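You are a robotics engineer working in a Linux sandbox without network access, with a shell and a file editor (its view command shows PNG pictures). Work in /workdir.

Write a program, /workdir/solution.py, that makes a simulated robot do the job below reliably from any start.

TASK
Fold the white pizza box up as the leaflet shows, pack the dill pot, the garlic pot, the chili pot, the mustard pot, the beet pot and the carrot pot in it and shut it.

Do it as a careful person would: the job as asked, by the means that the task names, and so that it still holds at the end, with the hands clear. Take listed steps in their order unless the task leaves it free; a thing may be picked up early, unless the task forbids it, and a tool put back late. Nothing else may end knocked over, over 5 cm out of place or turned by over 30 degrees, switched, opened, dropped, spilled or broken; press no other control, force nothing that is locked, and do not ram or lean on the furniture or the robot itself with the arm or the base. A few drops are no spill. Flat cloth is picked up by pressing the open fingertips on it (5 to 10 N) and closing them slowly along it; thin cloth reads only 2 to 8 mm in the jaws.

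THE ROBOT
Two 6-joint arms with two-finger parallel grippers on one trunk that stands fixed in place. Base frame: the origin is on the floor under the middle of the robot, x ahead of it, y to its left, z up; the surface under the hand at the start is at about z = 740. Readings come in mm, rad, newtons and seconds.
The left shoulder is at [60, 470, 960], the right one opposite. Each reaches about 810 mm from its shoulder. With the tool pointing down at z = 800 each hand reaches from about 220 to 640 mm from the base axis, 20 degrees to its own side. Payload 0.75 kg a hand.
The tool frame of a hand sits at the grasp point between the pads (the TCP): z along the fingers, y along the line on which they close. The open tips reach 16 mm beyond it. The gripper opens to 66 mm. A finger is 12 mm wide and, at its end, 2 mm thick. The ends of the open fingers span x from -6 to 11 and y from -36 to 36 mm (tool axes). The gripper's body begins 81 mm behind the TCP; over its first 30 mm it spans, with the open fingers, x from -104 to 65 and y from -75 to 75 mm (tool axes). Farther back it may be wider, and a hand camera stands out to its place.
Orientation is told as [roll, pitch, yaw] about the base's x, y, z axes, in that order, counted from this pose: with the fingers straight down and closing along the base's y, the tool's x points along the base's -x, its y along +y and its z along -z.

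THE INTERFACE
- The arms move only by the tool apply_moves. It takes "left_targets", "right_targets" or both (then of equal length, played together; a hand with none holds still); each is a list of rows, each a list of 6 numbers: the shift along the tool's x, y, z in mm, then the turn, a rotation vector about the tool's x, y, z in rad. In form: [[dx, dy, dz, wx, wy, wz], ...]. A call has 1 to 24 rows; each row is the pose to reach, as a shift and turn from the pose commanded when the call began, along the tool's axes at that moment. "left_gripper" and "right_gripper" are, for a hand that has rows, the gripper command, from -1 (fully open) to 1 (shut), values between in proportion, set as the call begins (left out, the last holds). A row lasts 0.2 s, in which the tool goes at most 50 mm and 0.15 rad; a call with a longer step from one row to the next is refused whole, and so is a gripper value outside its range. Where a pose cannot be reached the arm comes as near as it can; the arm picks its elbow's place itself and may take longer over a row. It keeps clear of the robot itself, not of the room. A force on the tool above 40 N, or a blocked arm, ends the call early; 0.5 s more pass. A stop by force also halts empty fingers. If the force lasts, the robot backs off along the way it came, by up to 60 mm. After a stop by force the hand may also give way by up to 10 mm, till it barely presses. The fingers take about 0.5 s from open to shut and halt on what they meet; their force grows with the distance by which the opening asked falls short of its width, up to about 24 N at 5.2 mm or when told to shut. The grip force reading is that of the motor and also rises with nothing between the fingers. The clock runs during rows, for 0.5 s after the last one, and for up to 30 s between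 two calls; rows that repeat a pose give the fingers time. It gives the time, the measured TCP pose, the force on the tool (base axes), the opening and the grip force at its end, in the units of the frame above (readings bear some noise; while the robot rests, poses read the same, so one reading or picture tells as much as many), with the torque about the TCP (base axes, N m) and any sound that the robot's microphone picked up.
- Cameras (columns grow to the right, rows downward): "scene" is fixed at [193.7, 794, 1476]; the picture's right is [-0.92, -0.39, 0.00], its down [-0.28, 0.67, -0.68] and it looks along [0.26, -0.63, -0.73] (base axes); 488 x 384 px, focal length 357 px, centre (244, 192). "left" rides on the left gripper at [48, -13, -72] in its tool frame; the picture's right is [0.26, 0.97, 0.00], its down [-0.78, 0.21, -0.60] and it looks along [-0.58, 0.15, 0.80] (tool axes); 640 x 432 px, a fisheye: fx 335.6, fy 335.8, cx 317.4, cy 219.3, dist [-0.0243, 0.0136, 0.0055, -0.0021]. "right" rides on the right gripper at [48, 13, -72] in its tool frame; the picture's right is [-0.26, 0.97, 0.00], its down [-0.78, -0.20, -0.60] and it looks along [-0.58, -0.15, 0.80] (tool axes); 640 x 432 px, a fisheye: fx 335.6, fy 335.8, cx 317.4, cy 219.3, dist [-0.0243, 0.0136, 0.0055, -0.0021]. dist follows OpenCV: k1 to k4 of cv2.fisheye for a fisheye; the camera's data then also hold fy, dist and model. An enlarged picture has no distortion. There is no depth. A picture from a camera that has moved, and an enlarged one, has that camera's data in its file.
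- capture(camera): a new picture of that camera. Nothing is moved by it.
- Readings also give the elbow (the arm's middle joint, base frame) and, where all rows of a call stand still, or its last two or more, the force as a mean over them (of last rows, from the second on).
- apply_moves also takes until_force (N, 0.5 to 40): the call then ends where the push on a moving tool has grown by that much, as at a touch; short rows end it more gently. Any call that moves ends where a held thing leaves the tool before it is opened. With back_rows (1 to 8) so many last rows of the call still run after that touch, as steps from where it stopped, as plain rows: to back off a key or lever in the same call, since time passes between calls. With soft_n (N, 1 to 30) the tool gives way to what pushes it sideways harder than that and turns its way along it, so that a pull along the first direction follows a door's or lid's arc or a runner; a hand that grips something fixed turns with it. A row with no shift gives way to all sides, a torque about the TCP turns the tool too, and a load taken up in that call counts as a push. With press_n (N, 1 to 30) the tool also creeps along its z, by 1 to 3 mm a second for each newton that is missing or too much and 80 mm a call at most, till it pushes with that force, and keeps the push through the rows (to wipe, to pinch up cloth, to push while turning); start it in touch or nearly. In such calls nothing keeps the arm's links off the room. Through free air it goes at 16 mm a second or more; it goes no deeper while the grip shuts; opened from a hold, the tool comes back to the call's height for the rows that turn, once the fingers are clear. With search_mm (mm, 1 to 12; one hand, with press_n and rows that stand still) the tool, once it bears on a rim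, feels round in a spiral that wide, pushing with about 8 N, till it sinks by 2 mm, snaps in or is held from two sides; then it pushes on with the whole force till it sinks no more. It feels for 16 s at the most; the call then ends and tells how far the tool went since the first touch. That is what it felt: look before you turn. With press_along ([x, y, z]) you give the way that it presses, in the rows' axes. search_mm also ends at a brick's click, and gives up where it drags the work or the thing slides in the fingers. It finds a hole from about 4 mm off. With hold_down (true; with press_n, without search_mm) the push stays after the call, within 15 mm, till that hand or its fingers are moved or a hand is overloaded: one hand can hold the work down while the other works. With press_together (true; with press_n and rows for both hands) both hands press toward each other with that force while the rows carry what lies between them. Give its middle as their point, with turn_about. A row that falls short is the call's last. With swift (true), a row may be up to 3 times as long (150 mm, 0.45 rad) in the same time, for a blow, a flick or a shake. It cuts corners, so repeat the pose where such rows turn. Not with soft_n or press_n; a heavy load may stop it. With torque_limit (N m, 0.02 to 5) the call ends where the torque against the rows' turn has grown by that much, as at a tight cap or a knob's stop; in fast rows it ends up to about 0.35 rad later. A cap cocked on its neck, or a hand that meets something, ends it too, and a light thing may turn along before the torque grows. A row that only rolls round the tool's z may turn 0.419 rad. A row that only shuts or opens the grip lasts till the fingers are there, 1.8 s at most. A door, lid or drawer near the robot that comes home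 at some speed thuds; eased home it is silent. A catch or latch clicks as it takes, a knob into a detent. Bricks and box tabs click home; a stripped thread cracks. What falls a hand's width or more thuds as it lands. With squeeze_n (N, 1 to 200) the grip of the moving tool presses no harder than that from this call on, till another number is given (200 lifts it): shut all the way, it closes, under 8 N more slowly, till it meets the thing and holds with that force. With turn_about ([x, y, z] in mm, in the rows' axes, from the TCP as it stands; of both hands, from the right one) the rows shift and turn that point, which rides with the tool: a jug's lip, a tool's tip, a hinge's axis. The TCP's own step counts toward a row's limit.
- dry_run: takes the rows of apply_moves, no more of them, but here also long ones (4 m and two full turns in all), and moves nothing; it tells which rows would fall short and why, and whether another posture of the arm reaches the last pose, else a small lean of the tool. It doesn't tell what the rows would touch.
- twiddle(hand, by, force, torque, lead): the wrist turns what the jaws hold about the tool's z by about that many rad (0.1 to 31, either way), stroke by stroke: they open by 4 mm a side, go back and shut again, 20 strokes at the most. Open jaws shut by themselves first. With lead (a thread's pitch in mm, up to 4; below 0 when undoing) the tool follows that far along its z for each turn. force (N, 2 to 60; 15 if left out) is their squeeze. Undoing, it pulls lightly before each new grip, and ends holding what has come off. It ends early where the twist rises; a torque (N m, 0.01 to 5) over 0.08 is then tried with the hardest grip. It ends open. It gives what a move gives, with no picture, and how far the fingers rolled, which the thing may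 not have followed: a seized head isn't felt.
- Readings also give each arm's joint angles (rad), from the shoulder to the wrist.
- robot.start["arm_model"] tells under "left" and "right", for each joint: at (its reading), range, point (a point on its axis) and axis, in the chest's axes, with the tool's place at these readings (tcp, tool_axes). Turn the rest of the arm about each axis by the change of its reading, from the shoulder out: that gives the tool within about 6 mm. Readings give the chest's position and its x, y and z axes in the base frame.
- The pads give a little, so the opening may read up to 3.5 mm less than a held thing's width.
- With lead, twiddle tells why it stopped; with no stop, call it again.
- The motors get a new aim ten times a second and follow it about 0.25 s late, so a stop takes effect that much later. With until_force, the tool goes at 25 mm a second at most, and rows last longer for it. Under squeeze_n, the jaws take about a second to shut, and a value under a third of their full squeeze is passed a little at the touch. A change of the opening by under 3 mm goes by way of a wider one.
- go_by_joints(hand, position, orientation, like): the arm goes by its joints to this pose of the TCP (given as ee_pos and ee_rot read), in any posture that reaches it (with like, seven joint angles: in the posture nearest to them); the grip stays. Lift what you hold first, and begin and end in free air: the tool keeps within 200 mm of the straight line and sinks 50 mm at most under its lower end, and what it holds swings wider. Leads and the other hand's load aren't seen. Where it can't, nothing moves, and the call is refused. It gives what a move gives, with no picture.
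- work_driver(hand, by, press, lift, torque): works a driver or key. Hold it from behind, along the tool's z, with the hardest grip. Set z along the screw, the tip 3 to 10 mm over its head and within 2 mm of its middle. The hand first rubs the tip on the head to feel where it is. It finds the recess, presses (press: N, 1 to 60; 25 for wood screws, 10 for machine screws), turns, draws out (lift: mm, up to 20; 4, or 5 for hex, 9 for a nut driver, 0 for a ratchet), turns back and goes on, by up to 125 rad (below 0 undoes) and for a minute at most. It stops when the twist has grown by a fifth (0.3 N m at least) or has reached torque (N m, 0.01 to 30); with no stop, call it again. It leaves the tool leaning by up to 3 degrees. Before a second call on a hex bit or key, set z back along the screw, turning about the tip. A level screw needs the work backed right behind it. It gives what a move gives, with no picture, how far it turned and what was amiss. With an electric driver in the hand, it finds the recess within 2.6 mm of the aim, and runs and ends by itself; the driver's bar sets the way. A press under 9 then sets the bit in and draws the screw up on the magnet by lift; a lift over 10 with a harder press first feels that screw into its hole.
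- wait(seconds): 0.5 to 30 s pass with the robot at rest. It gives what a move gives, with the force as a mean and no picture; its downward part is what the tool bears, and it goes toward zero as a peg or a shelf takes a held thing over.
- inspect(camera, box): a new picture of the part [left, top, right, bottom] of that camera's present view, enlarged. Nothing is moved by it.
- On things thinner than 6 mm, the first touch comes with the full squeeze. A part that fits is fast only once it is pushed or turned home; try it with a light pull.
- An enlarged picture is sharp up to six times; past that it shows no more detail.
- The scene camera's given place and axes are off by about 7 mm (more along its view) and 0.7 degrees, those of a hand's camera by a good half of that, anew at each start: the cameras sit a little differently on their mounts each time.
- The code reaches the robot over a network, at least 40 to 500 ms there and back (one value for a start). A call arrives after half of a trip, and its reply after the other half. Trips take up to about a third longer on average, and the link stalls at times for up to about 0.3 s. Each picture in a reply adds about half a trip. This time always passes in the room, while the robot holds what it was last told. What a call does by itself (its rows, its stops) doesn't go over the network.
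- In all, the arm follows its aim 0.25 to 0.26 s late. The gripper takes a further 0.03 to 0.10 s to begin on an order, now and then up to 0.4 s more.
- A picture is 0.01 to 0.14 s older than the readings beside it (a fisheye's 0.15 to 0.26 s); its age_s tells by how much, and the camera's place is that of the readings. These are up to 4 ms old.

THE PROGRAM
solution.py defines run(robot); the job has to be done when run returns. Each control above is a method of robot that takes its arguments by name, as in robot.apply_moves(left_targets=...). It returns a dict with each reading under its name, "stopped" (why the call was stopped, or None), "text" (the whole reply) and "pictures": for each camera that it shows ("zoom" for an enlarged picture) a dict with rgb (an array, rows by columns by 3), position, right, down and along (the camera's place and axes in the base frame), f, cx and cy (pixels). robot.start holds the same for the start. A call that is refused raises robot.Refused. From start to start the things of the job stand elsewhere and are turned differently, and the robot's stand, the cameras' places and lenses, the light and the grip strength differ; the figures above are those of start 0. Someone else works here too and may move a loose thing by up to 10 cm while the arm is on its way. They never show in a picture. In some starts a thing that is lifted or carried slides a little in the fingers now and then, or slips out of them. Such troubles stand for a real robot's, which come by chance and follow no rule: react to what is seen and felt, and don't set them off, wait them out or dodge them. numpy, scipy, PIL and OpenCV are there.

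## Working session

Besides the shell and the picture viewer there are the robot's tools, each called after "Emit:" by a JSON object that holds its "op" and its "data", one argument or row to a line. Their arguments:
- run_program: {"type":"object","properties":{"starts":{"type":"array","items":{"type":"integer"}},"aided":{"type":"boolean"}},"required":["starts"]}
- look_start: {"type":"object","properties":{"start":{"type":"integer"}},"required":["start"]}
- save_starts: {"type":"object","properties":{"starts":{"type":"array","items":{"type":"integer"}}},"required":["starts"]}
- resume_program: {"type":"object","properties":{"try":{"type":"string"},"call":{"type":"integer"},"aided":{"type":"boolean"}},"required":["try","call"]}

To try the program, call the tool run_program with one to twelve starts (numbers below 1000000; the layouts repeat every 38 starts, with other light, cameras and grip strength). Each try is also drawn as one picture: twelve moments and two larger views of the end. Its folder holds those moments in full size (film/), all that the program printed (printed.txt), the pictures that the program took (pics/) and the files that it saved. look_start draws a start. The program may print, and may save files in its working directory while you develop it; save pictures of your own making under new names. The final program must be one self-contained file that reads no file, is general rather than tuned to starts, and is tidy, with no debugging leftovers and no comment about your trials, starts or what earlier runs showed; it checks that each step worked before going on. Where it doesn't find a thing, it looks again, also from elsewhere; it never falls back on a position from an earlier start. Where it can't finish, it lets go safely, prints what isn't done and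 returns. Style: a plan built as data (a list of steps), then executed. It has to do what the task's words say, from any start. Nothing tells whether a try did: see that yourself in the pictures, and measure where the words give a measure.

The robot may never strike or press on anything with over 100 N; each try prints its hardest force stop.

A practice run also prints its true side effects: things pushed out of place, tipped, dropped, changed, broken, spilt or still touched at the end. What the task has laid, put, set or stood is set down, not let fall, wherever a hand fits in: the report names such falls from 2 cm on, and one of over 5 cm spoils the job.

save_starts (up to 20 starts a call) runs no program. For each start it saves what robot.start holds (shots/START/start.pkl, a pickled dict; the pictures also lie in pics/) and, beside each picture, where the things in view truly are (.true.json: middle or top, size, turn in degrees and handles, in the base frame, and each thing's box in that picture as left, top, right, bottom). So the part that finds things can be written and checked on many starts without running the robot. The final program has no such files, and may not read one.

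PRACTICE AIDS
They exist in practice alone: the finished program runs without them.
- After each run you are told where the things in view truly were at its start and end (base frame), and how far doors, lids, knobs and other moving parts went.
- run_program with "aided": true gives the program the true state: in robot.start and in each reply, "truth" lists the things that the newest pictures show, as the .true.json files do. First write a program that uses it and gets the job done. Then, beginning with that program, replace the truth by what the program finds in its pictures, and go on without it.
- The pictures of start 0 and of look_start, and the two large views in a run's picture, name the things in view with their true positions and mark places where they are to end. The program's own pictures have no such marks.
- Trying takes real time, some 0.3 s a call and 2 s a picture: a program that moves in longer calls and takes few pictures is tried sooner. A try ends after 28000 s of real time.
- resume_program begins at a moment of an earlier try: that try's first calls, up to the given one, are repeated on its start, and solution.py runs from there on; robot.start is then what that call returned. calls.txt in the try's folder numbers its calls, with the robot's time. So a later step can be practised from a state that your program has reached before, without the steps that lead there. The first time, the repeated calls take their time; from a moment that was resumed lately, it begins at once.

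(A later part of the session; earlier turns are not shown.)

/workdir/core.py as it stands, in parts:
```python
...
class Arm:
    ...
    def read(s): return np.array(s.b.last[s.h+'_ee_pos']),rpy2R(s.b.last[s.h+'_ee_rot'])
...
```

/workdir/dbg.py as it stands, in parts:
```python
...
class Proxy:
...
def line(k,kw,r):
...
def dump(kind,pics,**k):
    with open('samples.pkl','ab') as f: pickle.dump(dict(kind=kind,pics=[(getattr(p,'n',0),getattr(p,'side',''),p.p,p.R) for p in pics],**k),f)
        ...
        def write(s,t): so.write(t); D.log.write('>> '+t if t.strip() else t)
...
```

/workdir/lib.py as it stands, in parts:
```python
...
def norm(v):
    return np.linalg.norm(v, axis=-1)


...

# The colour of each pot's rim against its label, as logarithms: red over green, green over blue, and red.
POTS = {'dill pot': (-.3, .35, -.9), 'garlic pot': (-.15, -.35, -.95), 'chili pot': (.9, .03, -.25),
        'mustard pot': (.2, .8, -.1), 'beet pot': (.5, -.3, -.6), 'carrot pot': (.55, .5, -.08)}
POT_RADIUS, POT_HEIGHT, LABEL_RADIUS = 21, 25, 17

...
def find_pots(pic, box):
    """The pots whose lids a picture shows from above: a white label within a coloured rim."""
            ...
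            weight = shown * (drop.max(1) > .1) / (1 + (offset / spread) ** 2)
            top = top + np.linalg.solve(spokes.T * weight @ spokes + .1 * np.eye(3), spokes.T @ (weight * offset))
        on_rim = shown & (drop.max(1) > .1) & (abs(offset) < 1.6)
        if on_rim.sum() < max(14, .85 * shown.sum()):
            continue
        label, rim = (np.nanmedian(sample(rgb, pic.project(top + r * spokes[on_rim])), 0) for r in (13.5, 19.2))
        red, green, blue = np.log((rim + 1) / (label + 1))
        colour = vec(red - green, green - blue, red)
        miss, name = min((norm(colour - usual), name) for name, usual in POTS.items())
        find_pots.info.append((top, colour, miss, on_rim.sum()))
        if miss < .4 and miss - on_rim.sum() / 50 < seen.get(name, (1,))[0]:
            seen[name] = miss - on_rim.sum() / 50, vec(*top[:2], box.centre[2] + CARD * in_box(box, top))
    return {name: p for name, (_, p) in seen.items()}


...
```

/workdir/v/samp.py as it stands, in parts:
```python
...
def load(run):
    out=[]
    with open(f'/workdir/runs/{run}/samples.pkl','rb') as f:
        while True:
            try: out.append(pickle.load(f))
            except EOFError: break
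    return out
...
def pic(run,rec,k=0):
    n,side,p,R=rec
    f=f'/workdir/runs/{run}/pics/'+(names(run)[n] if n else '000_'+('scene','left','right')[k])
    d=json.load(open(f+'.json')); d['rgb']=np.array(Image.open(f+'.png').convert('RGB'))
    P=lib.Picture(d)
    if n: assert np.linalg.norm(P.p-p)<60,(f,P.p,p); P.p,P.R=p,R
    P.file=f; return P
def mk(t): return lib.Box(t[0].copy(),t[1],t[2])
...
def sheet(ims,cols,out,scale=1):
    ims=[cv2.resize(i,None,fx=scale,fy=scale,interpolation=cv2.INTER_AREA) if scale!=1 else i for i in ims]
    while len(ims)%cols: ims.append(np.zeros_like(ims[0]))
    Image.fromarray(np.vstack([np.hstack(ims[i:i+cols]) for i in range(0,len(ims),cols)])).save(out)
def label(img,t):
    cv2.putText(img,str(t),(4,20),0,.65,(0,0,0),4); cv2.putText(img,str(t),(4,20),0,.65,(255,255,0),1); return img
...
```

```bash
cd /workdir; sed -n 340,700p src/5_fold.py
```

```text
        bot.left.go(site.pose(outside + 12 * UP, 1.5, 66), step=15)
        site.plant(spot, 1.5, 66, 25)
        site.down = 17
        for site.swivel, width in sweep[1:]:
            lean = np.degrees(1.8 / max(width, 20))
            site.press(spot, lean, turn=.08)
            site.regulate(19)
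            site.press(spot, lean, width, 2, jaws=width)
        bot.wait(ear_pass.seconds)
        site.slide_jaws(5, 26, 14, 20)
        site.swivel += ear_pass.unwind * np.sign(spot[1])
        site.press(spot, 4, 26)
        site.slide_jaws(3, 56, 9, 15)
        site.leave(((0, 0, 77), 3, 56))
        site.look()
    return bot.box.angle[name] > passes[-1].below - 4


def straighten_sides(bot):
    """Push the side walls upright again where they have sagged outward."""
    for name in SIDES:
        if bot.box.angle[name] < 83:
            site = flap_site(bot, name)
            site.hover((-22, 0), 2, 66, 75)
            site.plant((-22, 0, 3), 2, 66, 20)
            site.down = 12
            site.slide_jaws(9, 22, 12, 15)
            bot.wait(3)
            site.slide_jaws(5, 56, 9, 20)
            site.leave(((0, 0, 75), 5, 56))
            site.look()


def on_inner_wall(box, r):
    """A point on the inner wall's outer face, r from its hinge, in the front wall's site."""
    a, b, c = np.cumsum([box.angle[name] for name in FRONT])
    return 1.5 * UP + 47.9 * rising(a) + 6.8 * rising(b) + r * rising(c) + 1.5 * rising(c - 90)


def crease_inner_wall(bot):
    settle_box(bot)
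    return stand_flap(bot, 'inner wall')


def prop_front(site, angle):
    """Plant the inner finger on the base and push the front wall up to this angle with the outer one."""
    box, arm = site.box, site.arm
    for _ in range(6):
        ridge, edge = on_inner_wall(box, 0)[0], on_inner_wall(box, 47)[0]
        if box.angle['front wall'] > 38:
            x = max(ridge - 61, min(ridge + edge - 66, -28) / 2)
            site.hover((x, 0), -2.5, 66, 100)
            arm.go(site.pose((x, 0, 12), -2.5, 66), step=15)
            site.plant((x, 0, 3), 0, 66, 25)
            site.down = 16
            break
        inset = min(14, 63 - max(ridge + 1, edge - 5))
        site.hover((8 - inset, 0), -2.5, 66, 95)
        arm.go(site.pose((8 - inset, 0, 45), -2.5, 66), site.pose((-inset, 0, 12), -2.5, 66), step=15)
        if site.stroke(box.angle['front wall'], inset, 66):
            break
        arm.rise(95)
        site.look()
    else:
        raise Trouble('the front wall does not come up')
    site.press(site.spot, -2, squeeze_n=200)
    width = 32.4 + .73 * (90 - angle) - .819 * site.spot[0]
    site.slide_jaws(-2, min(width, arm.opening()), 16)
    site.press(site.spot, 40, turn=.08)
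    site.slide_jaws(40, width, 16)


def raise_front(bot):
    """Fold the front wall up against the ears."""
    settle_box(bot)
    site = Site(bot, (0, -91.7), -90, FRONT)
    site.look()
    prop_front(site, 96)
    bot.wait(10)
    site.slide_jaws(40, 66, 9, 12)
    site.leave(((-45, 0, 55), 40, 66), ((-25, 0, 100), 10, 66))
    site.look()
    return bot.box.angle['front wall'] > 42


class Hold:
    """The right hand's shut fingertips, which press on the box and keep it still while the left hand works."""

    def __init__(self, bot, poses, force, left_poses, card=None):
        """Take the pose that is freest and keeps farthest from the left hand and from the card."""
        self.arm, self.push = bot.right, 0
        left = np.concatenate([balls('left', *pose, 50) for pose in left_poses])
        options = []
        for p, R in poses:
            if room('right', p, R) > .1 and min(room('right', p + 45 * UP, R), room('right', *self.above(p, R))) > .25:
                q = inverse('right', p, R)
                aim = forward('right', q + strain('right', q, -force * UP))[:2]
                margins = [room('right', p, R), room('right', *aim) + .3]
                if min(margins) > 0:
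                    body = balls('right', p, R)
                    margins.append((min(gap(left, body), gap(left, balls('right', *aim)) + 10) - 8) / 24)
                    margins.append(2 if card is None else (gap(card, body) + 2) / 10)
                    options.append((min(margins) + np.minimum(margins, 2).mean() / 5, p, R))
        if not options:
            raise Trouble('the right hand cannot reach the box')
        self.pose = p, R = max(options, key=lambda option: option[0])[1:]
        self.arm.swing(*self.above(p, R), width=0, squeeze_n=200)
        self.arm.to((p + 45 * UP, R), (p + 16 * UP, R), step=20, within=1.2, tries=3)
        self.arm.go((p + 3 * UP, R), step=3)

    @staticmethod
    def above(p, R):
        return p + 60 * UP - 40 * R[:, 2], R

    @classmethod
    def on_front(cls, bot, places, height, force, left_poses):
        """The fingers lie nearly level across the top of the front wall."""
        box, poses = bot.box, []
        for x, turn, (tilt, spin) in product(places, range(-40, 1, 10), ((62, 60), (56, 90), (62, -60), (62, 120))):
            R = tool(box.yaw + 90 + turn, tilt, spin)
            poses.append((box.at(x, -78, height) - R @ TIP, R))
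        return cls(bot, poses, force, left_poses)

    @classmethod
    def on_base(cls, bot, force, left_poses, card):
        box, poses = bot.box, []
        for y, turn, tilt, spin in product((-26, -34), (-30, -15, 0), (18, 24, 30, 36), (0, 90, 135, 180, -135, -90)):
            R = tool(box.yaw + 90 + turn, tilt, spin)
            poses.append((box.at(-35, y, 3) - R @ TIP, R))
        return cls(bot, poses, force, left_poses, card)

    def press(self, force):
        """Bring the downward push to about this force."""
        for _ in range(5):
            missing = force - self.arm.pressing()
            if self.push and abs(missing) < 3.5:
                return
            self.push = np.clip(self.push + np.clip(.75 * missing, -15, 9), 2, force + 4)
            if self.arm.go(self.pose, mode='hold', push=-self.push * UP):
                self.push *= .7
                self.arm.go(self.pose, push=-self.push * UP)
                return
            if self.arm.pose()[0][2] < self.pose[0][2] - 14:
                self.leave()
                raise Trouble('the right hand has missed the box')

    def leave(self, *way):
        """Ease off and draw back; `way` gives steps as (up, back along the fingers)."""
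        self.arm.go(self.pose, mode='hold')
        p, R = self.arm.pose()
        way = way or ((12, 0), (45, 0))
        self.arm.go(*[(p + up * UP - back * R[:, 2], R) for up, back in way], self.above(p, R), step=20)
        self.arm.park()


# The inner fingertip (x, z), the lean and the jaws' width: out from under the inner wall and onto it; then round it.
ROLL_OVER = [(-18, 10, 40, 66), (-40, 10, 25, 66), (-57, 14, 0, 66), (-58, 94, 0, 66)]
ROLL_DOWN = [(-30, 90, 0, 48), (-30, 50, 0, 44), (-33, 37, 0, 40)]
ROLL_PINCH = [(-33, 30, 0, 35), (-31, 24, 0, 31), (-27, 19, 0, 26), (-22, 15, 0, 21), (-18, 13, 0, 15), (-13, 12, 0, 10)]


def front_locked(box):
    return box.angle['front wall'] > 84 and box.total('wall top', 'inner wall') > 168


def roll_front(bot):
    """Roll the inner wall over the ears and press its tabs home."""
    settle_box(bot)
    straighten_sides(bot)
    box, arm = bot.box, bot.left
    keys = [((x, 0, z), lean, width) for x, z, lean, width in ROLL_OVER + ROLL_DOWN[::2] + ROLL_PINCH[-1:]]
    site = Site(bot, (48, -91.7), -90, FRONT, keys + [((-20, 0, 100), -3, 66)], flips=(-1,))
    site.look()
    if front_locked(box):
        return True
    prop_front(site, 86)
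    box.angle['front wall'], clicks = 86, bot.clicks
    hold = Hold.on_front(bot, (-64, -52), 55, 28, [site.pose(*key) for key in keys])
    hold.press(16)
    site.slide_jaws(40, 66, 9, 15)
    arm.go(*[site.pose((x, 0, z), lean, width) for x, z, lean, width in ROLL_OVER], step=15)
    for x, z, lean, width in ROLL_DOWN:
        arm.go(site.pose((x, 0, z), lean, width), step=6, width=width)
    hold.press(12)
    for x, z, lean, width in ROLL_PINCH:
        site.down = 7
        site.press((x, 0, z), lean, width, 2, jaws=width)
        if site.tip()[2] > z + 18:
            raise Trouble('the inner wall does not fold down')
    arm.jaws(0)
    if not 6 < arm.opening() < 13:
        raise Trouble('the inner wall is not in the fingers')
    for force, width in ((24, 9), (31, 9), (31, 13), (31, 0), (12, 14), (33, 14), (33, 0), (33, 10), (33, 13)):
        if bot.clicks > clicks:
            break
        hold.press(force)
        arm.jaws(width, squeeze_n=16)
    hold.leave()
    width = 30 if bot.clicks > clicks else 66
    site.spot = site.here(site.tip()[2])
    arm.go(*[site.pose(site.spot + [-.7 * (width - 15), 0, 2], 0, width)] * 3, width=width, squeeze_n=200)
    site.leave(((-.7 * (width - 15), 0, 90), 0, width))
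    if bot.clicks > clicks:
        box.angle.update(dict.fromkeys(FRONT, 90))
    site.moved = FRONT + tuple(SIDES)
    site.look()
    return front_locked(box)


def raise_lid_flap(bot, name):
    settle_box(bot)
    return stand_flap(bot, name)


LID_BEND = 124


class Lid(Site):
    """The back wall and the lid, which swing about the back wall's hinge from 0 (flat) to 180 (shut)."""

    RAISING = ((220, 0, 15), 0, 3), ((165, 0, 30), -20, 66), ((108, 0, 200), 50, 3), ((-145, 0, 195), -20, 66)
    SHUTTING = ((60, 0, 190), -20, 66), ((-145, 0, 195), -20, 66), ((-167, 0, 59), 32, 37), ((-175, 0, 55), -10, 24)

    def __init__(self, bot, keys, across=0):
        super().__init__(bot, (across, 91.6), 90, ('back wall', 'lid'), keys)

    def angle(self):
        back, lid = self.box.angle['back wall'], self.box.total('back wall', 'lid')
        x, _, z = 48.5 * rising(back) + 171 * rising(lid)
        return lid if back > 80 else np.degrees(np.arctan2(z, x))

    def look(self, height=370):
        self.bot.left.rise(height - 110)
        self.bot.look((0, 110), self.moved, bearing(-self.pose(*self.keys[0])[1][:, 0]), height)
        self.choose_posture()

    @staticmethod
    def corner(angle):
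        """Where the lid meets its flap."""
        return 1.5 * UP + 48.5 * rising(min(angle, 90)) + 171 * rising(angle)

    def pinching(self, angle):
        """The pose that holds the lid by its flap."""
        lean = max(0, angle - 7)
        return self.pose(self.corner(angle) + 13 * rising(lean + 90) - [1, 0, 0], lean, 2)

    def pushing(self, angle, lean=-20, width=66, away=0):
        """The pose with the outer finger behind the lid, just short of the corner."""
        along = max(angle, 70)
        tip = self.corner(angle) - np.interp(angle, (70, 120), (22, 30)) * rising(along) + (1.5 + away) * rising(along - 90)
        tip[2] = max(tip[2], 4)
        return self.pose(tip - width * rising(lean), lean, width)

    def push_to(self, end):
        """Come down behind the lid and swing it forward."""
        start = self.angle()
        p, R = self.pushing(start, away=8)
        self.arm.swing(p - 70 * R[:, 2], R, width=66, squeeze_n=200)
        self.arm.to((p, R), step=15, within=2, tries=2)
        if self.arm.go(*[self.pushing(a) for a in np.arange(start, end, 5)], self.pushing(end), step=12):
            raise Trouble('the lid does not swing')


def raise_lid(bot):
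    """Break the back wall's and the lid's creases, so that the lid stands open."""
    settle_box(bot, 350, 150)
    box, arm, lid = bot.box, bot.left, Lid(bot, Lid.RAISING)
    bot.look(FLAPS['lid flap'].hinge, ('lid flap',))
    lid.look()
    card = box.bent(('back wall', 'lid'), (90, LID_BEND - 90)).balls()
    hold = Hold.on_base(bot, 22, [lid.pinching(58), lid.pushing(LID_BEND)], card)
    hold.press(22)
    if lid.angle() < 4:
        lid.hover((208, 0), 0, 30, 75)
        arm.to(lid.pose(lid.corner(0) + [-13, 0, 13], 0, 30), step=15)
        arm.go(*[lid.pinching(0)] * 3, width=0)
        if not 1 < arm.opening() < 7:
            raise Trouble('the lid flap is not in the fingers')
        if arm.go(*[lid.pinching(a) for a in range(4, 59, 6)], step=15):
            raise Trouble('the lid does not lift')
        bot.wait(6)
        arm.go(*[lid.pinching(a) for a in (50, 42, 34, 28)], step=15)
        arm.jaws(40)
        p, R = arm.pose()
        arm.go((p - 55 * R[:, 2], R), width=66)
        lid.look()
    lid.push_to(LID_BEND)
    bot.wait(20)
    arm.go(*[lid.pushing(a) for a in range(LID_BEND - 5, 49, -5)], step=12)
    p, R = arm.pose()
    arm.go((p - 70 * R[:, 2], R), step=12)
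    box.angle.update({'back wall': 45, 'lid': 15})
    hold.leave()
    lid.look()
    return box.angle['back wall'] > 25


def lid_shut(box):
    return box.angle['back wall'] > 84 and box.angle['lid'] > 84


# The lid's angle, the lean and the jaws' width. The outer finger brings the lid down; the inner one tucks its flap in.
SHUT_DOWN = [(138, -14, 66), (145, -7, 66), (152, 0, 66), (162, 12, 66)]
SHUT_TUCK = [(161, 16, 56), (161, 22, 44), (161, 34, 32), (165, 35, 32), (168.5, 37, 32), (169.5, 10, 42), (169.5, -10, 44)]


def shut_lid(bot):
    """Swing the lid down, tuck its flaps inside the walls and press it home."""
    settle_box(bot, 300, 225, 205)
    arm, lid = bot.left, Lid(bot, Lid.SHUTTING, 35)
    lid.look()
    hold = Hold.on_front(bot, (-77 + 3 * bot.retries,), 50, 16, [lid.pushing(*key) for key in SHUT_DOWN + SHUT_TUCK])
    hold.press(16)
    lid.push_to(130)
    for key in SHUT_DOWN + SHUT_TUCK:
        if arm.go(*[lid.pushing(*key)] * 2, step=6, width=key[2]):
            raise Trouble('the lid does not go down')
    hold.leave((4, 6), (8, 30))
    arm.go(*[lid.pushing(angle, -10, 44) for angle in (173, 177, 180)], step=6)
    arm.go(*[lid.pushing(180, -10, 44)] * 2, mode='hold', push=-8 * UP, finger=lid.flip)
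    bot.wait(20)
    p, R = arm.pose()
    for z in (3, 8, 16, 30, 60, 120):
        arm.go((p + z * UP, R), step=6)
    lid.look()
    bot.wait(20)
    lid.look()
    return lid_shut(bot.box)
```

```bash
cd /workdir; cat src/6_pots.py dbg.py mock.py exp.py build.py; cat v/samp.py v/evp.py
```

```text
# -------------------------------------------------------------------------------------------------------------- pots

PLACES_IN_BOX = [(x, y) for y in (37, -33) for x in (52, 0, -52)]


def in_box(box, p):
    return box.angle['front wall'] > 80 and abs(box.local(p)[:2]).max() < 75


def see_pots(bot, pic):
    seen = find_pots(pic, bot.box)
    bot.pots.update(seen)
    return seen


def survey_pots(bot):
    """Look over the table in front of the box until all six pots are found."""
    bot.left.park()
    bot.pots = {name: p for name, p in bot.pots.items() if in_box(bot.box, p)}
    bot.table_views = []
    for k, (x, y, heading) in enumerate(((430, -90, 20), (520, -20, 50), (360, -20, 80), (560, -230, 0),
                                         (330, -230, -30), (600, 100, 50))):
        if k > 1 and len(bot.pots) == len(POTS):
            break
        bot.table_views.append(bot.view(bot.right, vec(x, y, TABLE), heading, 360))
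        see_pots(bot, bot.table_views[-1])
    if len(bot.pots) < len(POTS):
        bot.right.park()
        for at, heading in product(((0, 0), (150, -100), (0, 250)), (0, -90)):
            if len(bot.pots) < len(POTS):
                bot.left.rise(250)
                see_pots(bot, bot.view(bot.left, bot.box.at(*at), heading, 380))
        bot.left.park()
    if len(bot.pots) < len(POTS):
        raise Trouble('not found: the ' + ', the '.join(name for name in POTS if name not in bot.pots))


def obstacles(bot, name):
    """What the fingers must keep clear of when they hold this pot, as circles (x, y, radius)."""
    box = bot.box
    out = [(*p[:2], POT_RADIUS) for other, p in bot.pots.items() if other != name]
    if box.angle['front wall'] > 80:
        for u, m in product(np.linspace(-88, 88, 17), (1, -1)):
            out += [(*box.at(m * 87, u)[:2], 9), (*box.at(u, m * 88)[:2], 9)]
    return np.array(out)


def best_grasp(side, at, tilt, spin, circles, headings=None):
    """The best heading for holding a pot that stands at `at`: its merit and the tool's pose."""
    if headings is None:
        ahead = bearing(at - SHOULDER[side])
        headings = ahead + (np.arange(-180, 180, 15) if tilt == 0 else np.arange(-60, 61, 15))
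    options = [(-1, None)]
    for heading in headings:
        R = tool(heading, tilt, spin)
        p = at + 10 * UP - R @ TIP
        free = min(room(side, p, R), room(side, p + 62 * UP, R) + .3)
        if free > .3:
            fingers = np.array([at - 15 * np.tan(np.radians(tilt)) * level(heading) + s * 30 * R[:, 1] for s in (1, -1)])
            clear = (norm(fingers[:, None, :2] - circles[:, :2]) - circles[:, 2]).min() - 8
            if clear > 1:
                options.append((min(free, 1) + min(clear, 16) / 8 - abs(inverse(side, p, R)[5]) / 6, (p, R)))
    return max(options, key=lambda option: option[0])


def plan_carry(bot, name, goals, arms, tilts=(0, 10, 20, 28, 36, 44), headings=None):
    """An arm, its tilt and spin, and the first of the goals to which it can take the pot; or None."""
    circles = obstacles(bot, name)
    for tilt, arm in product(tilts, arms):
        for spin in (0, 180)[:1 + (tilt > 0)]:
            if best_grasp(arm.side, bot.pots[name], tilt, spin, circles)[1]:
                for goal in goals:
                    put = best_grasp(arm.side, goal, tilt, spin, circles, headings)[1]
                    if put:
                        return arm, tilt, spin, goal, put
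    return None


def carry(bot, name, arm, tilt, spin, goal, put):
    """Pick a pot up and set it down at the goal."""
    (bot.left if arm is bot.right else bot.right).park()
    for _ in range(4):
        expected = bot.pots[name]
        take = best_grasp(arm.side, expected, tilt, spin, obstacles(bot, name))[1]
        if take is None:
            raise Trouble(f'the {name} has moved out of reach')
        p, R = take
        arm.rise(80)
        arm.swing(p + 80 * UP, R, width=60, squeeze_n=200)
        if name not in see_pots(bot, arm.picture()):
            del bot.pots[name]
            raise Trouble(f'the {name} is no longer there')
        if norm(bot.pots[name] - expected) < 14:
            break
    else:
        raise Trouble(f'the {name} does not stay put')
    p = p + bot.pots[name] - expected
    arm.to((p + 32 * UP, R), step=20, within=1.5, tries=2)
    arm.to((p, R), step=12, within=1.5, tries=2)
    arm.jaws(0, 5)
    if not 35 < arm.opening() < 46:
        raise Trouble(f'the {name} is not in the fingers')
    lift = (64 if in_box(bot.box, goal) or in_box(bot.box, expected) else 36) * UP
    try:
        arm.go((p + lift, R), step=15)
        if arm.opening() > 35:
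            arm.swing(put[0] + lift, put[1])
        if arm.opening() < 35:
            raise Trouble(f'the {name} slipped out')
    except Trouble:
        del bot.pots[name]
        if arm.opening() > 35:
            arm.swing(p + lift, R)
            arm.go((p, R), step=8)
        raise
    arm.to((put[0] + 7 * UP, put[1]), step=12, within=1.5, tries=2)
    arm.go(put, step=3)
    arm.jaws(54)
    arm.rise(85)
    bot.pots[name] = goal


def free_spots(bot, name, distance):
    """Bare spots on the table, at least `distance(points)` clear of the box and away from the other pots."""
    spots = np.array([(x, y, bot.box.centre[2]) for x in range(345, 556, 15) for y in range(-205, 120, 15)])
    others = np.array([p for other, p in bot.pots.items() if other != name])
    spots = spots[(distance(spots) > 0) & (norm(spots[:, None] - others).min(1) > 64)]
    return spots[is_bare(bot.table_views, spots)]


def outside(points, centre, yaw, front, back, half_width):
    """The distance of points from a rectangle in the frame of a box at this pose."""
    x, y, _ = ((points - centre) @ rot_z(yaw)).T
    return np.hypot(np.maximum(abs(x) - half_width, 0), np.maximum(np.maximum(front - y, y - back), 0))


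def clear_way(bot):
    """Move the pots that stand where the blank is going to be folded."""
    box = bot.box
    goal, yaw = work_pose(bot)

    def distance(points):
        return np.min([outside(points, box.centre + u * (goal - box.centre), box.yaw + u * (yaw - box.yaw),
                               -195, 353, 134) for u in np.linspace(0, 1, 6)], 0) - POT_RADIUS

    survey_pots(bot)
    for _ in range(2 * len(POTS)):
        todo = sorted((name for name, p in bot.pots.items() if distance(p[None])[0] < 24), key=lambda n: bot.pots[n][1])
        if not todo:
            break
        for name in todo:
            spots = free_spots(bot, name, lambda points: distance(points) - 32)
            plan = plan_carry(bot, name, sorted(spots, key=lambda p: norm(p - SHOULDER['left'])), (bot.right, bot.left))
            if plan:
                carry(bot, name, *plan)
                break
        else:
            break
    bot.right.park()
    return all(distance(p[None])[0] > 0 for p in bot.pots.values())


def pack_one(bot):
    """Put one more pot into the box, or else bring one to where the left hand reaches it."""
    box = bot.box
    todo = sorted((n for n, p in bot.pots.items() if not in_box(box, p)), key=lambda n: norm(bot.pots[n] - SHOULDER['left']))
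    packed = [p for p in bot.pots.values() if in_box(box, p)]
    places = [box.at(x, y, 3) for x, y in PLACES_IN_BOX + list(product(range(-58, 59, 6), range(-36, 41, 6)))]
    places = [p for p in places if all(norm(p - other) > 2 * POT_RADIUS + 4 for other in packed)]
    for name in todo:
        plan = plan_carry(bot, name, places[:12], (bot.left,), (0, 10), box.yaw + vec(0, 180))
        if plan:
            carry(bot, name, *plan)
            see_pots(bot, bot.look(height=260))
            return
    for name in todo:
        spots = free_spots(bot, name, lambda points: outside(points, box.centre, box.yaw, -94, 330, 90) - 62)
        spots = [p for p in sorted(spots, key=lambda p: norm(p - SHOULDER['right'])) if norm((p - SHOULDER['left'])[:2]) < 578]
        plan = plan_carry(bot, name, spots, (bot.right, bot.left))
        if plan:
            carry(bot, name, *plan)
            return
    raise Trouble('no pot can be brought to the box')


def pack_pots(bot):
    settle_box(bot, 300, 165)
    survey_pots(bot)
    for _ in range(3 * len(POTS)):
        if all(in_box(bot.box, p) for p in bot.pots.values()):
            break
        pack_one(bot)
    bot.right.park()
    seen = {}
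    for heading in (0, 90, -90):
        if len(seen) < len(POTS):
            seen.update({n: p for n, p in see_pots(bot, bot.look(heading=heading, height=260)).items() if in_box(bot.box, p)})
    return len(seen) == len(POTS)


# ===== dev hooks =====
import sys,os,pickle,traceback,time,copy
np.set_printoptions(precision=1,suppress=True,linewidth=200)
class D: T={}; n=0; off=None; site=None; bot=None; S=0; fresh=set(); t0=0
def LOG(*a): print(*a,file=D.log); D.log.flush()
class Proxy:
    def __init__(s,r): s.r=r; s.start=r.start; s.Refused=r.Refused; s.upd(r.start)
    def upd(s,r):
        for t in r.get('truth') or []: D.T[t['name'].replace('white pizza box','').strip() or 'box']=t
        D.clock=r.get('clock',getattr(D,'clock',0))
    def __getattr__(s,k):
        def f(**kw):
            r=getattr(s.r,k)(**kw); D.n+=1; s.upd(r)
            if k=='capture': D.fresh={t['name'] for t in r.get('truth') or []}
            elif D.bot: D.bot.last=r; line(k,kw,r)
            return r
        return f
def tpose():
    b=D.T['box']; c=vec(*b['centre']); P=[(vec(0,0,0),c)]
    for n,q in (('left side',(-86.5,0)),('right side',(86.5,0)),('front wall',(0,-91.7)),('back wall',(0,91.6))):
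        if n in D.T:
            w=vec(*D.T[n]['pivot'])
            if norm((c+rot_z(b['yaw'])@vec(*q,0)-w)[:2])<2.2: P.append((vec(*q,0),w))
    m=np.array([p[0] for p in P]); w=np.array([p[1] for p in P]); mm=m-m.mean(0); ww=w-w.mean(0); y0=np.radians(b['yaw']); k=4000
    yaw=np.degrees(np.arctan2((mm[:,0]*ww[:,1]-mm[:,1]*ww[:,0]).sum()+k*np.sin(y0),(mm[:,:2]*ww[:,:2]).sum()+k*np.cos(y0)))
    c=w.mean(0)-rot_z(yaw)@m.mean(0); c[2]=TABLE; return c,yaw
def cal(p):
    t,d=D.off or (vec(0,0,0),0); return rot_z(d)@vec(p[0],p[1],TABLE)+t
def truebox():
    c,y=tpose(); b=Box(cal(c),y+(D.off[1] if D.off else 0))
    for n in HINGES:
        if n in D.T: b.angle[n]=D.T[n]['now']
    return b
AB=lambda n:''.join(w[0] for w in n.split())
def angs(b): return ' '.join(f'{AB(n)}={a:.0f}' for n,a in b.angle.items() if abs(a)>.9)
def line(k,kw,r):
    f=sys._getframe(2); st=[]
    while f and f.f_code.co_name!='attempt':
        if f.f_code.co_name not in('send','go','<genexpr>','move'): st.append(f.f_code.co_name)
        f=f.f_back
    a=D.bot.right if 'right_targets' in kw or kw.get('hand')=='right' else D.bot.left; rr=lambda v:' '.join('%.0f'%x for x in v)
    txt=' | '.join(l for l in r['text'].split('\n') if l and not l.startswith(('left_','right_','chest','clock','left joints','right joints','stops so'))).replace('the commanded pose is now the measured one','').replace('(the readings are from after the stop)','').replace('approached as far as the arm can','')[:130]
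    s=D.site; tb=truebox() if 'box' in D.T else None; F=a.value('contact_force'); out=f"{D.n} {'<'.join(st[:3])}: "
    if s is not None and 'carry' not in st and 'view' not in st and 'move_box' not in st:
        out+=(f"A {rr(s.tip())} B {rr((a.tip(s.flip)-s.origin)@s.axes)} ph {s.lean():.0f}" if a.side=='left' else f"R {rr((a.tip()-s.origin)@s.axes)}")+f" w {a.opening():.0f}/{a.grip_force():.0f} F {rr(F@s.axes)}"
        if tb:
            names=list(s.moved)[:3]+(['left front ear','right front ear','left side','right side'] if 'roll_front' in st else ['lid flap','left lid wing','right lid wing','left side','right side','left back ear','right back ear','front wall'] if isinstance(s,Lid) else [])
            out+=f" | {rr([tb.angle[n] for n in names])} | {rr(((tb.at(*s.hinge)-s.origin)@s.axes)[:2])} {(tb.yaw+s.facing-bearing(s.axes[:,0])+180)%360-180:.0f} {D.T['box']['tilt'] or ''}"
    else: out+=f"{a.side[0]} {rr(a.tip()-TABLE*UP)} w {a.opening():.0f}/{a.grip_force():.0f} F {rr(F)}"
    LOG(out,('!! '+txt) if txt else '')
_si=Site.look
def _sl(s,*a): D.site=s; return _si(s,*a)
Site.look=_sl
_hv=Site.hover
def _h(s,*a):
    if D.site is not s or getattr(D,'post',0)!=(s.flip,s.tilt): D.post=(s.flip,s.tilt); LOG('site',s.moved[:1],s.flip,s.tilt,'%.2f'%s.free)
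    D.site=s; return _hv(s,*a)
Site.hover=_h
_ll=Lid.look
def _l2(s,*a): D.site=s; return _ll(s,*a)
Lid.look=_l2
_ap=Arm.picture
def _p(s):
    pic=_ap(s); pic.n=D.n; pic.side=s.side; return pic
Arm.picture=_p
def dump(kind,pics,**k):
    with open('samples.pkl','ab') as f: pickle.dump(dict(kind=kind,pics=[(getattr(p,'n',0),getattr(p,'side',''),p.p,p.R) for p in pics],**k),f)
st_=lambda b:(b.centre.copy(),b.yaw,dict(b.angle))
_cal=Arm.calibrate
def _c(s,views,box,mv):
    _cal(s,views,box,mv); LOG('cal',s.side,len(views),np.degrees(s.offsets),box.centre,'%.1f'%box.yaw)
    if mv and 'box' in D.T: c,y=tpose(); D.off=(box.centre-rot_z(box.yaw-y)@c,box.yaw-y); LOG('truth',c,y)
Arm.calibrate=_c
_fb,_tr,_fp,_fr=find_blank,track,find_pots,free_run
def find_blank(pics):
    b=_fb(pics); t=truebox() if 'box' in D.T else None; dump('blank',pics,truth=t and st_(t)); LOG('blank',b and (b.centre,b.yaw),t and (t.centre,t.yaw))
    return t if TRUTH else b
def track(box,pics,moved):
    t=truebox() if 'box' in D.T else None; prior=st_(box); t0=time.process_time(); ok=_tr(box,pics,moved)
    dump('track',pics,prior=prior,moved=tuple(moved),truth=t and st_(t),got=st_(box),ok=ok,step=D.step)
    LOG(f'{D.n} TRACK',len(pics),ok,box.centre[:2],'%.1f'%box.yaw,angs(t if TRUTH else box),'' if not t or TRUTH else f"ERR {t.local(box.centre)[:2]} {box.yaw-t.yaw:.1f} "+' '.join(f'{AB(n)}{box.angle[n]-t.angle[n]:+.0f}' for n in HINGES if abs(box.angle[n]-t.angle[n])>3.5),'%.1fs'%(time.process_time()-t0))
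    if TRUTH: box.centre,box.yaw,box.angle=st_(t); return True
    return ok
def find_pots(pic,box):
    got=_fp(pic,box); t={n:cal(D.T[n]['centre'])+UP*(3 if D.T[n]['foot_top_z'][0]>741.5 else 0) for n in POTS if n in D.fresh}
    dump('pots',[pic],truth=t,box=st_(box),got=got)
    LOG(f'{D.n} POTS',' '.join(f'{n[:4]}{p[:2].round()}'+(f'e{norm((p-t[n])[:2]):.0f}' if n in t and not TRUTH else '') for n,p in (t if TRUTH else got).items()))
    return t if TRUTH else got
def free_run(pic,box):
    got=_fr(pic,box); dump('free',[pic],box=st_(box),got=got); LOG('free',got)
    return {31:478,13:535,1:540,25:545,35:550,34:535,14:545,11:545}.get(D.S%38,700) if TRUTH else got
_at=attempt
def attempt(bot,step):
    D.bot=bot; D.step=step.text; D.site=None; LOG('==',step.text,D.n,'t=%.0f'%D.clock,'real %.0f'%(time.time()-D.t0)); return _at(bot,step)
_run=run
def run(robot):
    D.S=int(os.getcwd().split('start')[-1]); D.log=open('log.txt','w'); D.t0=time.time(); vary(D.S); so=sys.stdout
    class Tee:
        def write(s,t): so.write(t); D.log.write('>> '+t if t.strip() else t)
        def flush(s): pass
    sys.stdout=Tee()
    try: _run(Proxy(robot))
    except Exception: traceback.print_exc(file=D.log); so.write('EXC '+traceback.format_exc()[-300:])
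    if 'box' in D.T: LOG('END',D.n,'t=%.0f'%D.clock,'real %.0f'%(time.time()-D.t0),angs(truebox()))
    sys.stdout=so; D.log.flush()
"""kinematic dry run of the whole plan: finds python errors, reach problems and pot plans"""
import sys,pickle,time,traceback; import numpy as np
import lib as L
from lib import *
from lay import load
class Refused(Exception): pass
def frames():
    f=sys._getframe(); o={}
    while f: o.setdefault(f.f_code.co_name,f); f=f.f_back
    return o
class Robot:
    Refused=Refused
    def __init__(s,S):
        st=pickle.load(open(f'shots/{S}/start.pkl','rb')); s.n=0; s.rows=0; s.w={'left':66,'right':66}; s.log=[]
        s.P={h:(np.array(st[h+'_ee_pos']),Rotation.from_euler('xyz',st[h+'_ee_rot']).as_matrix()@POINTING_DOWN) for h in s.w}
        s.start=s.reply(); s.start['pictures']={}; s.mingap=999
    def reply(s):
        r=dict(stopped=None,text=''); F=frames()
        for h,(p,R) in s.P.items():
            q=inverse(h,p,R)
            if q is None: q=s.q[h]
            s.q=getattr(s,'q',{}); s.q[h]=q
            r.update({h+'_ee_pos':p,h+'_ee_rot':Rotation.from_matrix(R@POINTING_DOWN).as_euler('xyz'),h+'_joint angles':np.insert(q,2,0),h+'_opening':max(s.w[h],41 if 'carry' in F else 8 if 'roll_front' in F and 'move_box' not in F else 3),h+'_gripper_force':14,h+'_contact_force':[0,0,15]})
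        return r
    def apply_moves(s,**k):
        s.n+=1
        for h in s.w:
            if h+'_targets' in k:
                p,R=s.P[h]; T=np.array(k[h+'_targets']); s.rows+=len(T); assert len(T)<=24 and norm(np.diff(np.r_[[[0,0,0]],T[:,:3]],axis=0)).max()<50
                for t in T[::2]:
                    s.P[h]=(p+R@t[:3],R@rot(t[3:]))
                    if all(inverse(a,*s.P[a]) is not None for a in s.w):
                        g=gap(*[balls(a,*s.P[a]) for a in s.w])
                        if g<s.mingap: s.mingap=g; s.where=[n for n in frames() if n in dir(L)][:2]
                s.P[h]=(p+R@T[-1,:3],R@rot(T[-1,3:]))
                if h+'_gripper' in k: s.w[h]=(1-k[h+'_gripper'])*33
        return s.reply()
    def wait(s,seconds): s.rows+=5*seconds; return s.reply()
def one(S):
    T=load(S); robot=Robot(S); pots={n:vec(*T[n]['centre'][:2],740) for n in POTS}; carries=[]
    L.find_blank=lambda pics:Box(vec(*T['box']['centre'][:2],740),T['box']['yaw'])
    def pic(arm): arm.jaws(None,1); arm.lag_up*=0; arm.lag_down*=0; robot.pics=getattr(robot,'pics',0)+1
    Arm.picture=pic; Arm.calibrate=lambda s,v,b,m:len(v)>=4 or print('  few views',s.side,len(v)); Arm.learn=lambda s:None
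    L.free_run=lambda p,b:{31:478,13:535,1:540,25:545,35:550,34:535,14:545,11:545}.get(S,700); L.is_bare=lambda v,s:np.ones(len(s),bool)
    L.find_pots=lambda p,b:dict(pots); L.STIFFNESS=STIFFNESS*1e3
    def track(box,pics,moved):
        F=frames(); a=box.angle; last=robot.__dict__.setdefault('seen',{}); step=F['attempt'].f_locals['step'].text; k=last[step]=last.get(step,0)+('move_box' not in F and 'drag_blank' not in F)
        if 'move_box' in F or 'drag_blank' in F or k<2: return True
        if 'stand_flap' in F and a[moved[-1]]>60 and F['stand_flap'].f_lineno<F['stand_flap'].f_code.co_firstlineno+14: return True
        if 'stand_flap' in F: n=moved[-1]; a[n]=a[n]+28 if 'lift_flap' in F else 66 if a[n]<60 else 90
        elif 'fold_ear' in F: n=moved[0]; a[n]=45 if a[n]<30 else 70 if a[n]<60 else 89; a[moved[1]]=78
        elif 'raise_front' in F: a['front wall']+=25; a['inner wall']=68
        elif 'straighten_sides' in F: a[moved[0]]=86
        elif 'roll_front' in F and len(moved)>3: a.update({'front wall':90,'wall top':90,'inner wall':90})
        elif 'raise_lid' in F and k>2: a['back wall']=9 if k==3 else 40; a['lid']=10
        elif 'shut_lid' in F: a['back wall']=a['lid']=90
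        return True
    L.track=track
    def carry(bot,name,arm,tilt,spin,goal,put):
        CARRY(bot,name,arm,tilt,spin,goal,put); pots[name]=goal; carries.append(f"{arm.side[0]}{tilt}{'>' if in_box(bot.box,goal) else ''}")
    L.carry=carry; t=time.time()
    try: L.run(robot)
    except Exception: traceback.print_exc()
    print(S,'calls',robot.n,'pics',robot.pics,'sim %.0f'%(robot.rows*.2+robot.n*.8),'gap %.0f'%robot.mingap,robot.where,' '.join(carries),'%.0fs'%(time.time()-t))
CARRY=L.carry
for S in map(int,sys.argv[1:] or range(38)): one(S)
TRUTH=True
def vary(S):
    pass
import sys,glob
s=''.join(open(f).read() for f in sorted(glob.glob('/workdir/src/*.py')))
open('/workdir/lib.py','w').write(s)
if len(sys.argv)>1: s+=open('/workdir/dbg.py').read()+open('/workdir/'+sys.argv[1]).read()
open('/workdir/solution.py','w').write(s)
import sys,pickle,json,os,re,functools,numpy as np,cv2
sys.path.insert(0,'/workdir')
from PIL import Image
import lib
def load(run):
    out=[]
    with open(f'/workdir/runs/{run}/samples.pkl','rb') as f:
        while True:
            try: out.append(pickle.load(f))
            except EOFError: break
    return out
@functools.cache
def names(run):
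    calls={int(m.group(1)) for l in open(f'/workdir/runs/{run}/log.txt') for m in [re.match(r'(\d+) [a-z_<]',l)] if m}
    fs=sorted((f[:-4] for f in os.listdir(f'/workdir/runs/{run}/pics') if f.endswith('png') and not f.startswith('000')),key=lambda f:int(f.split('_')[0]))
    caps=[n for n in range(1,max(calls)+3) if n not in calls]
    return dict(zip(caps,fs))
def pic(run,rec,k=0):
    n,side,p,R=rec
    f=f'/workdir/runs/{run}/pics/'+(names(run)[n] if n else '000_'+('scene','left','right')[k])
    d=json.load(open(f+'.json')); d['rgb']=np.array(Image.open(f+'.png').convert('RGB'))
    P=lib.Picture(d)
    if n: assert np.linalg.norm(P.p-p)<60,(f,P.p,p); P.p,P.R=p,R
    P.file=f; return P
def mk(t): return lib.Box(t[0].copy(),t[1],t[2])
def draw(P,box,img=None,col=(0,255,0),k=1):
    img=cv2.resize(P.rgb,None,fx=k,fy=k,interpolation=cv2.INTER_CUBIC) if img is None else img
    for n,(R,p) in box.frames().items():
        c=np.array(lib.PANELS[n].corners); c=np.c_[c,np.full(len(c),1.5)]@R.T+p
        pts=np.concatenate([np.linspace(a,b,8) for a,b in zip(c,np.roll(c,-1,0))])
        cv2.polylines(img,[((P.project(pts)+.5)*k*8-4).astype('i4')],True,col,1,cv2.LINE_AA,3)
    return img
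def sheet(ims,cols,out,scale=1):
    ims=[cv2.resize(i,None,fx=scale,fy=scale,interpolation=cv2.INTER_AREA) if scale!=1 else i for i in ims]
    while len(ims)%cols: ims.append(np.zeros_like(ims[0]))
    Image.fromarray(np.vstack([np.hstack(ims[i:i+cols]) for i in range(0,len(ims),cols)])).save(out)
def label(img,t):
    cv2.putText(img,str(t),(4,20),0,.65,(0,0,0),4); cv2.putText(img,str(t),(4,20),0,.65,(255,255,0),1); return img
def show(r,k=0,truth=False):
    s=load(r['run'])[r['i']]; P=pic(r['run'],s['pics'][k]); b=mk(r['truth'] if truth else r['got']); e=lib.outline(b,P); off,st=lib.measure(P,e,5); st=st/(1+(off/1.5)**4)
    img=P.rgb.copy()
    for uv,q in zip(e.uv,st): cv2.circle(img,(uv*8).astype(int),11,(int(255*(1-q)),int(255*q),0),-1,cv2.LINE_AA,3)
    return label(img,f"{r['run']}:{r['i']}")
import sys,time,glob,collections; sys.path.insert(0,'/workdir/v')
from samp import *
from lib import *
np.set_printoptions(precision=2,suppress=True,linewidth=200)
F=collections.defaultdict(list); junk=[]; miss=[]; wrong=[]; n=0; t0=time.time()
for run in sorted(os.path.basename(r) for p in sys.argv[1:] for r in glob.glob('/workdir/runs/'+p)):
    for i,s in enumerate(load(run)):
        if s['kind']!='pots': continue
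        try: P=pic(run,s['pics'][0])
        except AssertionError: continue
        got=find_pots(P,mk(s['box'])); T=s['truth']; n+=1
        for top,c,ms,r in find_pots.info:
            m=[k for k,p in T.items() if norm((p-top)[:2])<14]
            if m: F[m[0]].append((*c,norm(c-POTS[m[0]]),min(norm(c-v) for k,v in POTS.items() if k!=m[0])-norm(c-POTS[m[0]]),norm((T[m[0]]-top)[:2])))
            else: junk.append((run[1:3]+run[9:],i,top[:2].round(),c,round(ms,2),int(r)))
        wrong+=[(run,i,k) for k,p in got.items() if k not in T or norm((p-T[k])[:2])>14]
        for k,p in T.items():
            c=P.project(np.array([p+25*UP+22*level(a) for a in range(0,360,30)]))
            if k not in got and sample(P.dark,c,1).max()<.1 and norm((p-P.p)[:2])<1.25*(P.p[2]-765): miss.append((run[1:3]+run[9:],i,k[:4],round(norm((p-P.p)[:2]))))
print(n,(time.time()-t0)/n,'c miss margin err')
for k,v in F.items(): v=np.array(v); print(k,len(v),v.min(0),v.max(0),np.median(v,0))
print(len(junk),'junk',*junk[:14],sep='\n'); print(len(wrong),'wrong',wrong[:10]); print(len(miss),'miss',miss[:25])
```

```bash
cd /workdir; python build.py exp.py; cat > /tmp/pc.py <<'E'
import sys,time,glob,collections,pickle; sys.path.insert(0,'/workdir/v')
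from samp import *
from lib import *
out=[]
for run in sorted(os.path.basename(r) for p in ['05[2345]_*'] for r in glob.glob('/workdir/runs/'+p)):
    try: S=load(run)
    except Exception: continue
    for i,s in enumerate(S):
        if s['kind']!='pots': continue
        try: P=pic(run,s['pics'][0])
        except (AssertionError,KeyError): continue
        got=find_pots(P,mk(s['box'])); T=s['truth']
        for top,c,ms,r in find_pots.info:
            m=[k for k,p in T.items() if norm((p-top)[:2])<14]
            out.append((run,i,m[0] if m else None,c))
pickle.dump(out,open('/tmp/pc.pkl','wb'))
print(len(out))
E
python /tmp/pc.py
cat > /tmp/pc2.py <<'E'
import pickle,numpy as np,cv2
out=pickle.load(open('/tmp/pc.pkl','rb'))
col={'dill pot':(0,160,0),'garlic pot':(0,0,255),'chili pot':(255,0,0),'mustard pot':(200,200,0),'beet pot':(200,0,200),'carrot pot':(255,128,0),None:(0,0,0)}
img=np.full((600,1200,3),255,'u1')
for r,i,n,c in out:
    cv2.circle(img,(int(200+c[0]*250),int(400-c[1]*250)),2 if n else 5,col[n],-1)
    cv2.circle(img,(int(800+c[0]*250),int(150-c[2]*250)),2 if n else 5,col[n],-1)
for x in (200,800): cv2.line(img,(x,0),(x,600),(128,128,128))
cv2.line(img,(0,400),(600,400),(128,128,128)); cv2.line(img,(600,150),(1200,150),(128,128,128))
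cv2.imwrite('/tmp/pc.png',img[...,::-1])
E
python /tmp/pc2.py
```

```text
4004
```

View /tmp/pc.png

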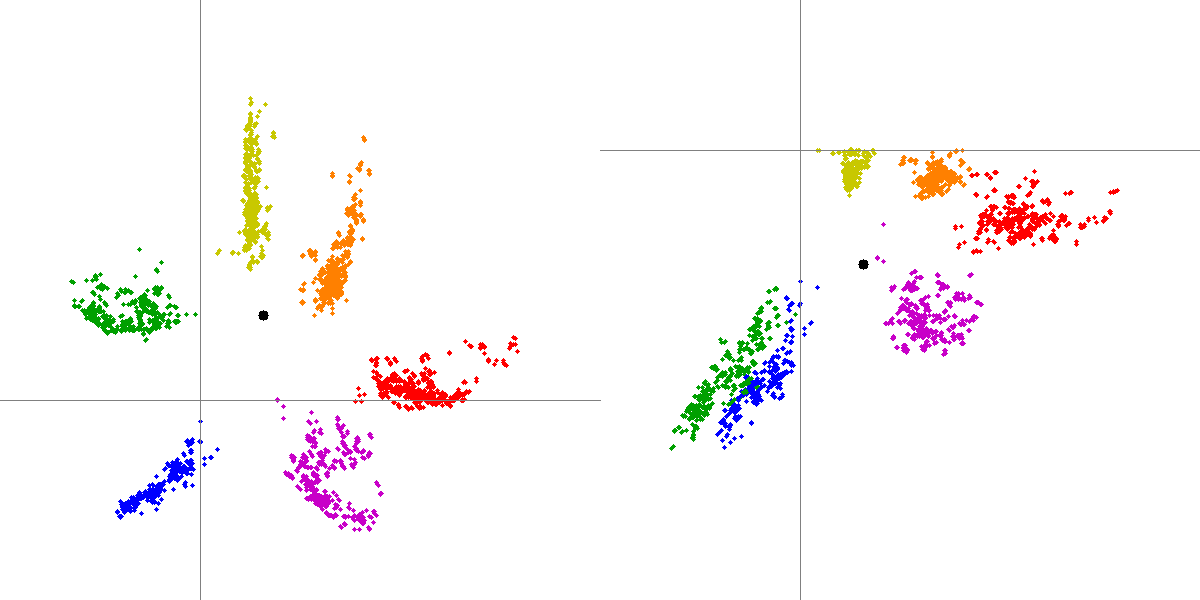

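```bash
cd /workdir; python - <<'E'
import re
p='src/3b_track.py'; s=open(p).read()
a=s.index("# The colour of each pot's rim"); b=s.index("POT_RADIUS, POT_HEIGHT")
s=s[:a]+"""# Each pot's rim against its label, from palest to deepest, as logarithms: red over green, green over blue, and red.
POTS = {'dill pot': ((-.1, .4, -.6), (-.47, .35, -1.15)), 'garlic pot': ((0, -.15, -.6), (-.3, -.43, -1.13)),
        'chili pot': ((.68, .06, -.3), (1.25, .15, -.22)), 'mustard pot': ((.2, .57, -.1), (.22, 1.2, -.06)),
        'beet pot': ((.38, -.12, -.5), (.62, -.45, -.72)), 'carrot pot': ((.48, .38, -.12), (.65, 1, -.08))}
"""+s[b:]
s=s.replace("min((norm(colour - usual), name) for name, usual in POTS.items())","min((norm(colour - np.linspace(*shades)).min(), name) for name, shades in POTS.items())")
s=s.replace("if miss < .4 and","if miss < .33 and")
open(p,'w').write(s)
E
python build.py exp.py; python - <<'E'
import pickle,sys; sys.path.insert(0,'/workdir')
from lib import *
out=pickle.load(open('/tmp/pc.pkl','rb')); bad=0; M=[]
for r,i,n,c in out:
    d=sorted((norm(c-np.linspace(*s)).min(),k) for k,s in POTS.items())
    if n is None: print('junk',d[0]); continue
    M.append((d[0][0],d[1][0]-d[0][0]))
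    if d[0][1]!=n: bad+=1; print(r,i,n,c,d[:2])
M=np.array(M); print(bad,np.percentile(M[:,0],[50,99,99.9,100]),np.percentile(M[:,1],[0,.1,1,50]))
E
cat > /tmp/fr.py <<'E'
import sys,glob; sys.path.insert(0,'/workdir/v')
from samp import *
from lib import *
seen={}
for run in sorted(os.path.basename(r) for r in glob.glob('/workdir/runs/05*')):
    try: S=load(run)
    except Exception: continue
    for s in S:
        if s['kind']=='free':
            try: P=pic(run,s['pics'][0]); seen[int(run.split('start')[1])]=(run,P,s)
            except Exception as e: print(run,e)
print(sorted(seen))
ims=[label(v[1].rgb.copy(),v[0]) for k,v in sorted(seen.items())]
sheet(ims[:20],5,'/tmp/a.png',.55); sheet(ims[20:40],5,'/tmp/b.png',.55)
E
python /tmp/fr.py
```

```text
junk (np.float64(0.3870968800533876), 'dill pot')
0 [0.05709126 0.19171514 0.22499205 0.24946776] [0.03216605 0.08058559 0.13990391 0.39264767]
[2, 3, 4, 5, 7, 8, 12, 13, 15, 17, 20, 21, 22, 24, 25, 27, 28, 30, 31, 33, 36]
```

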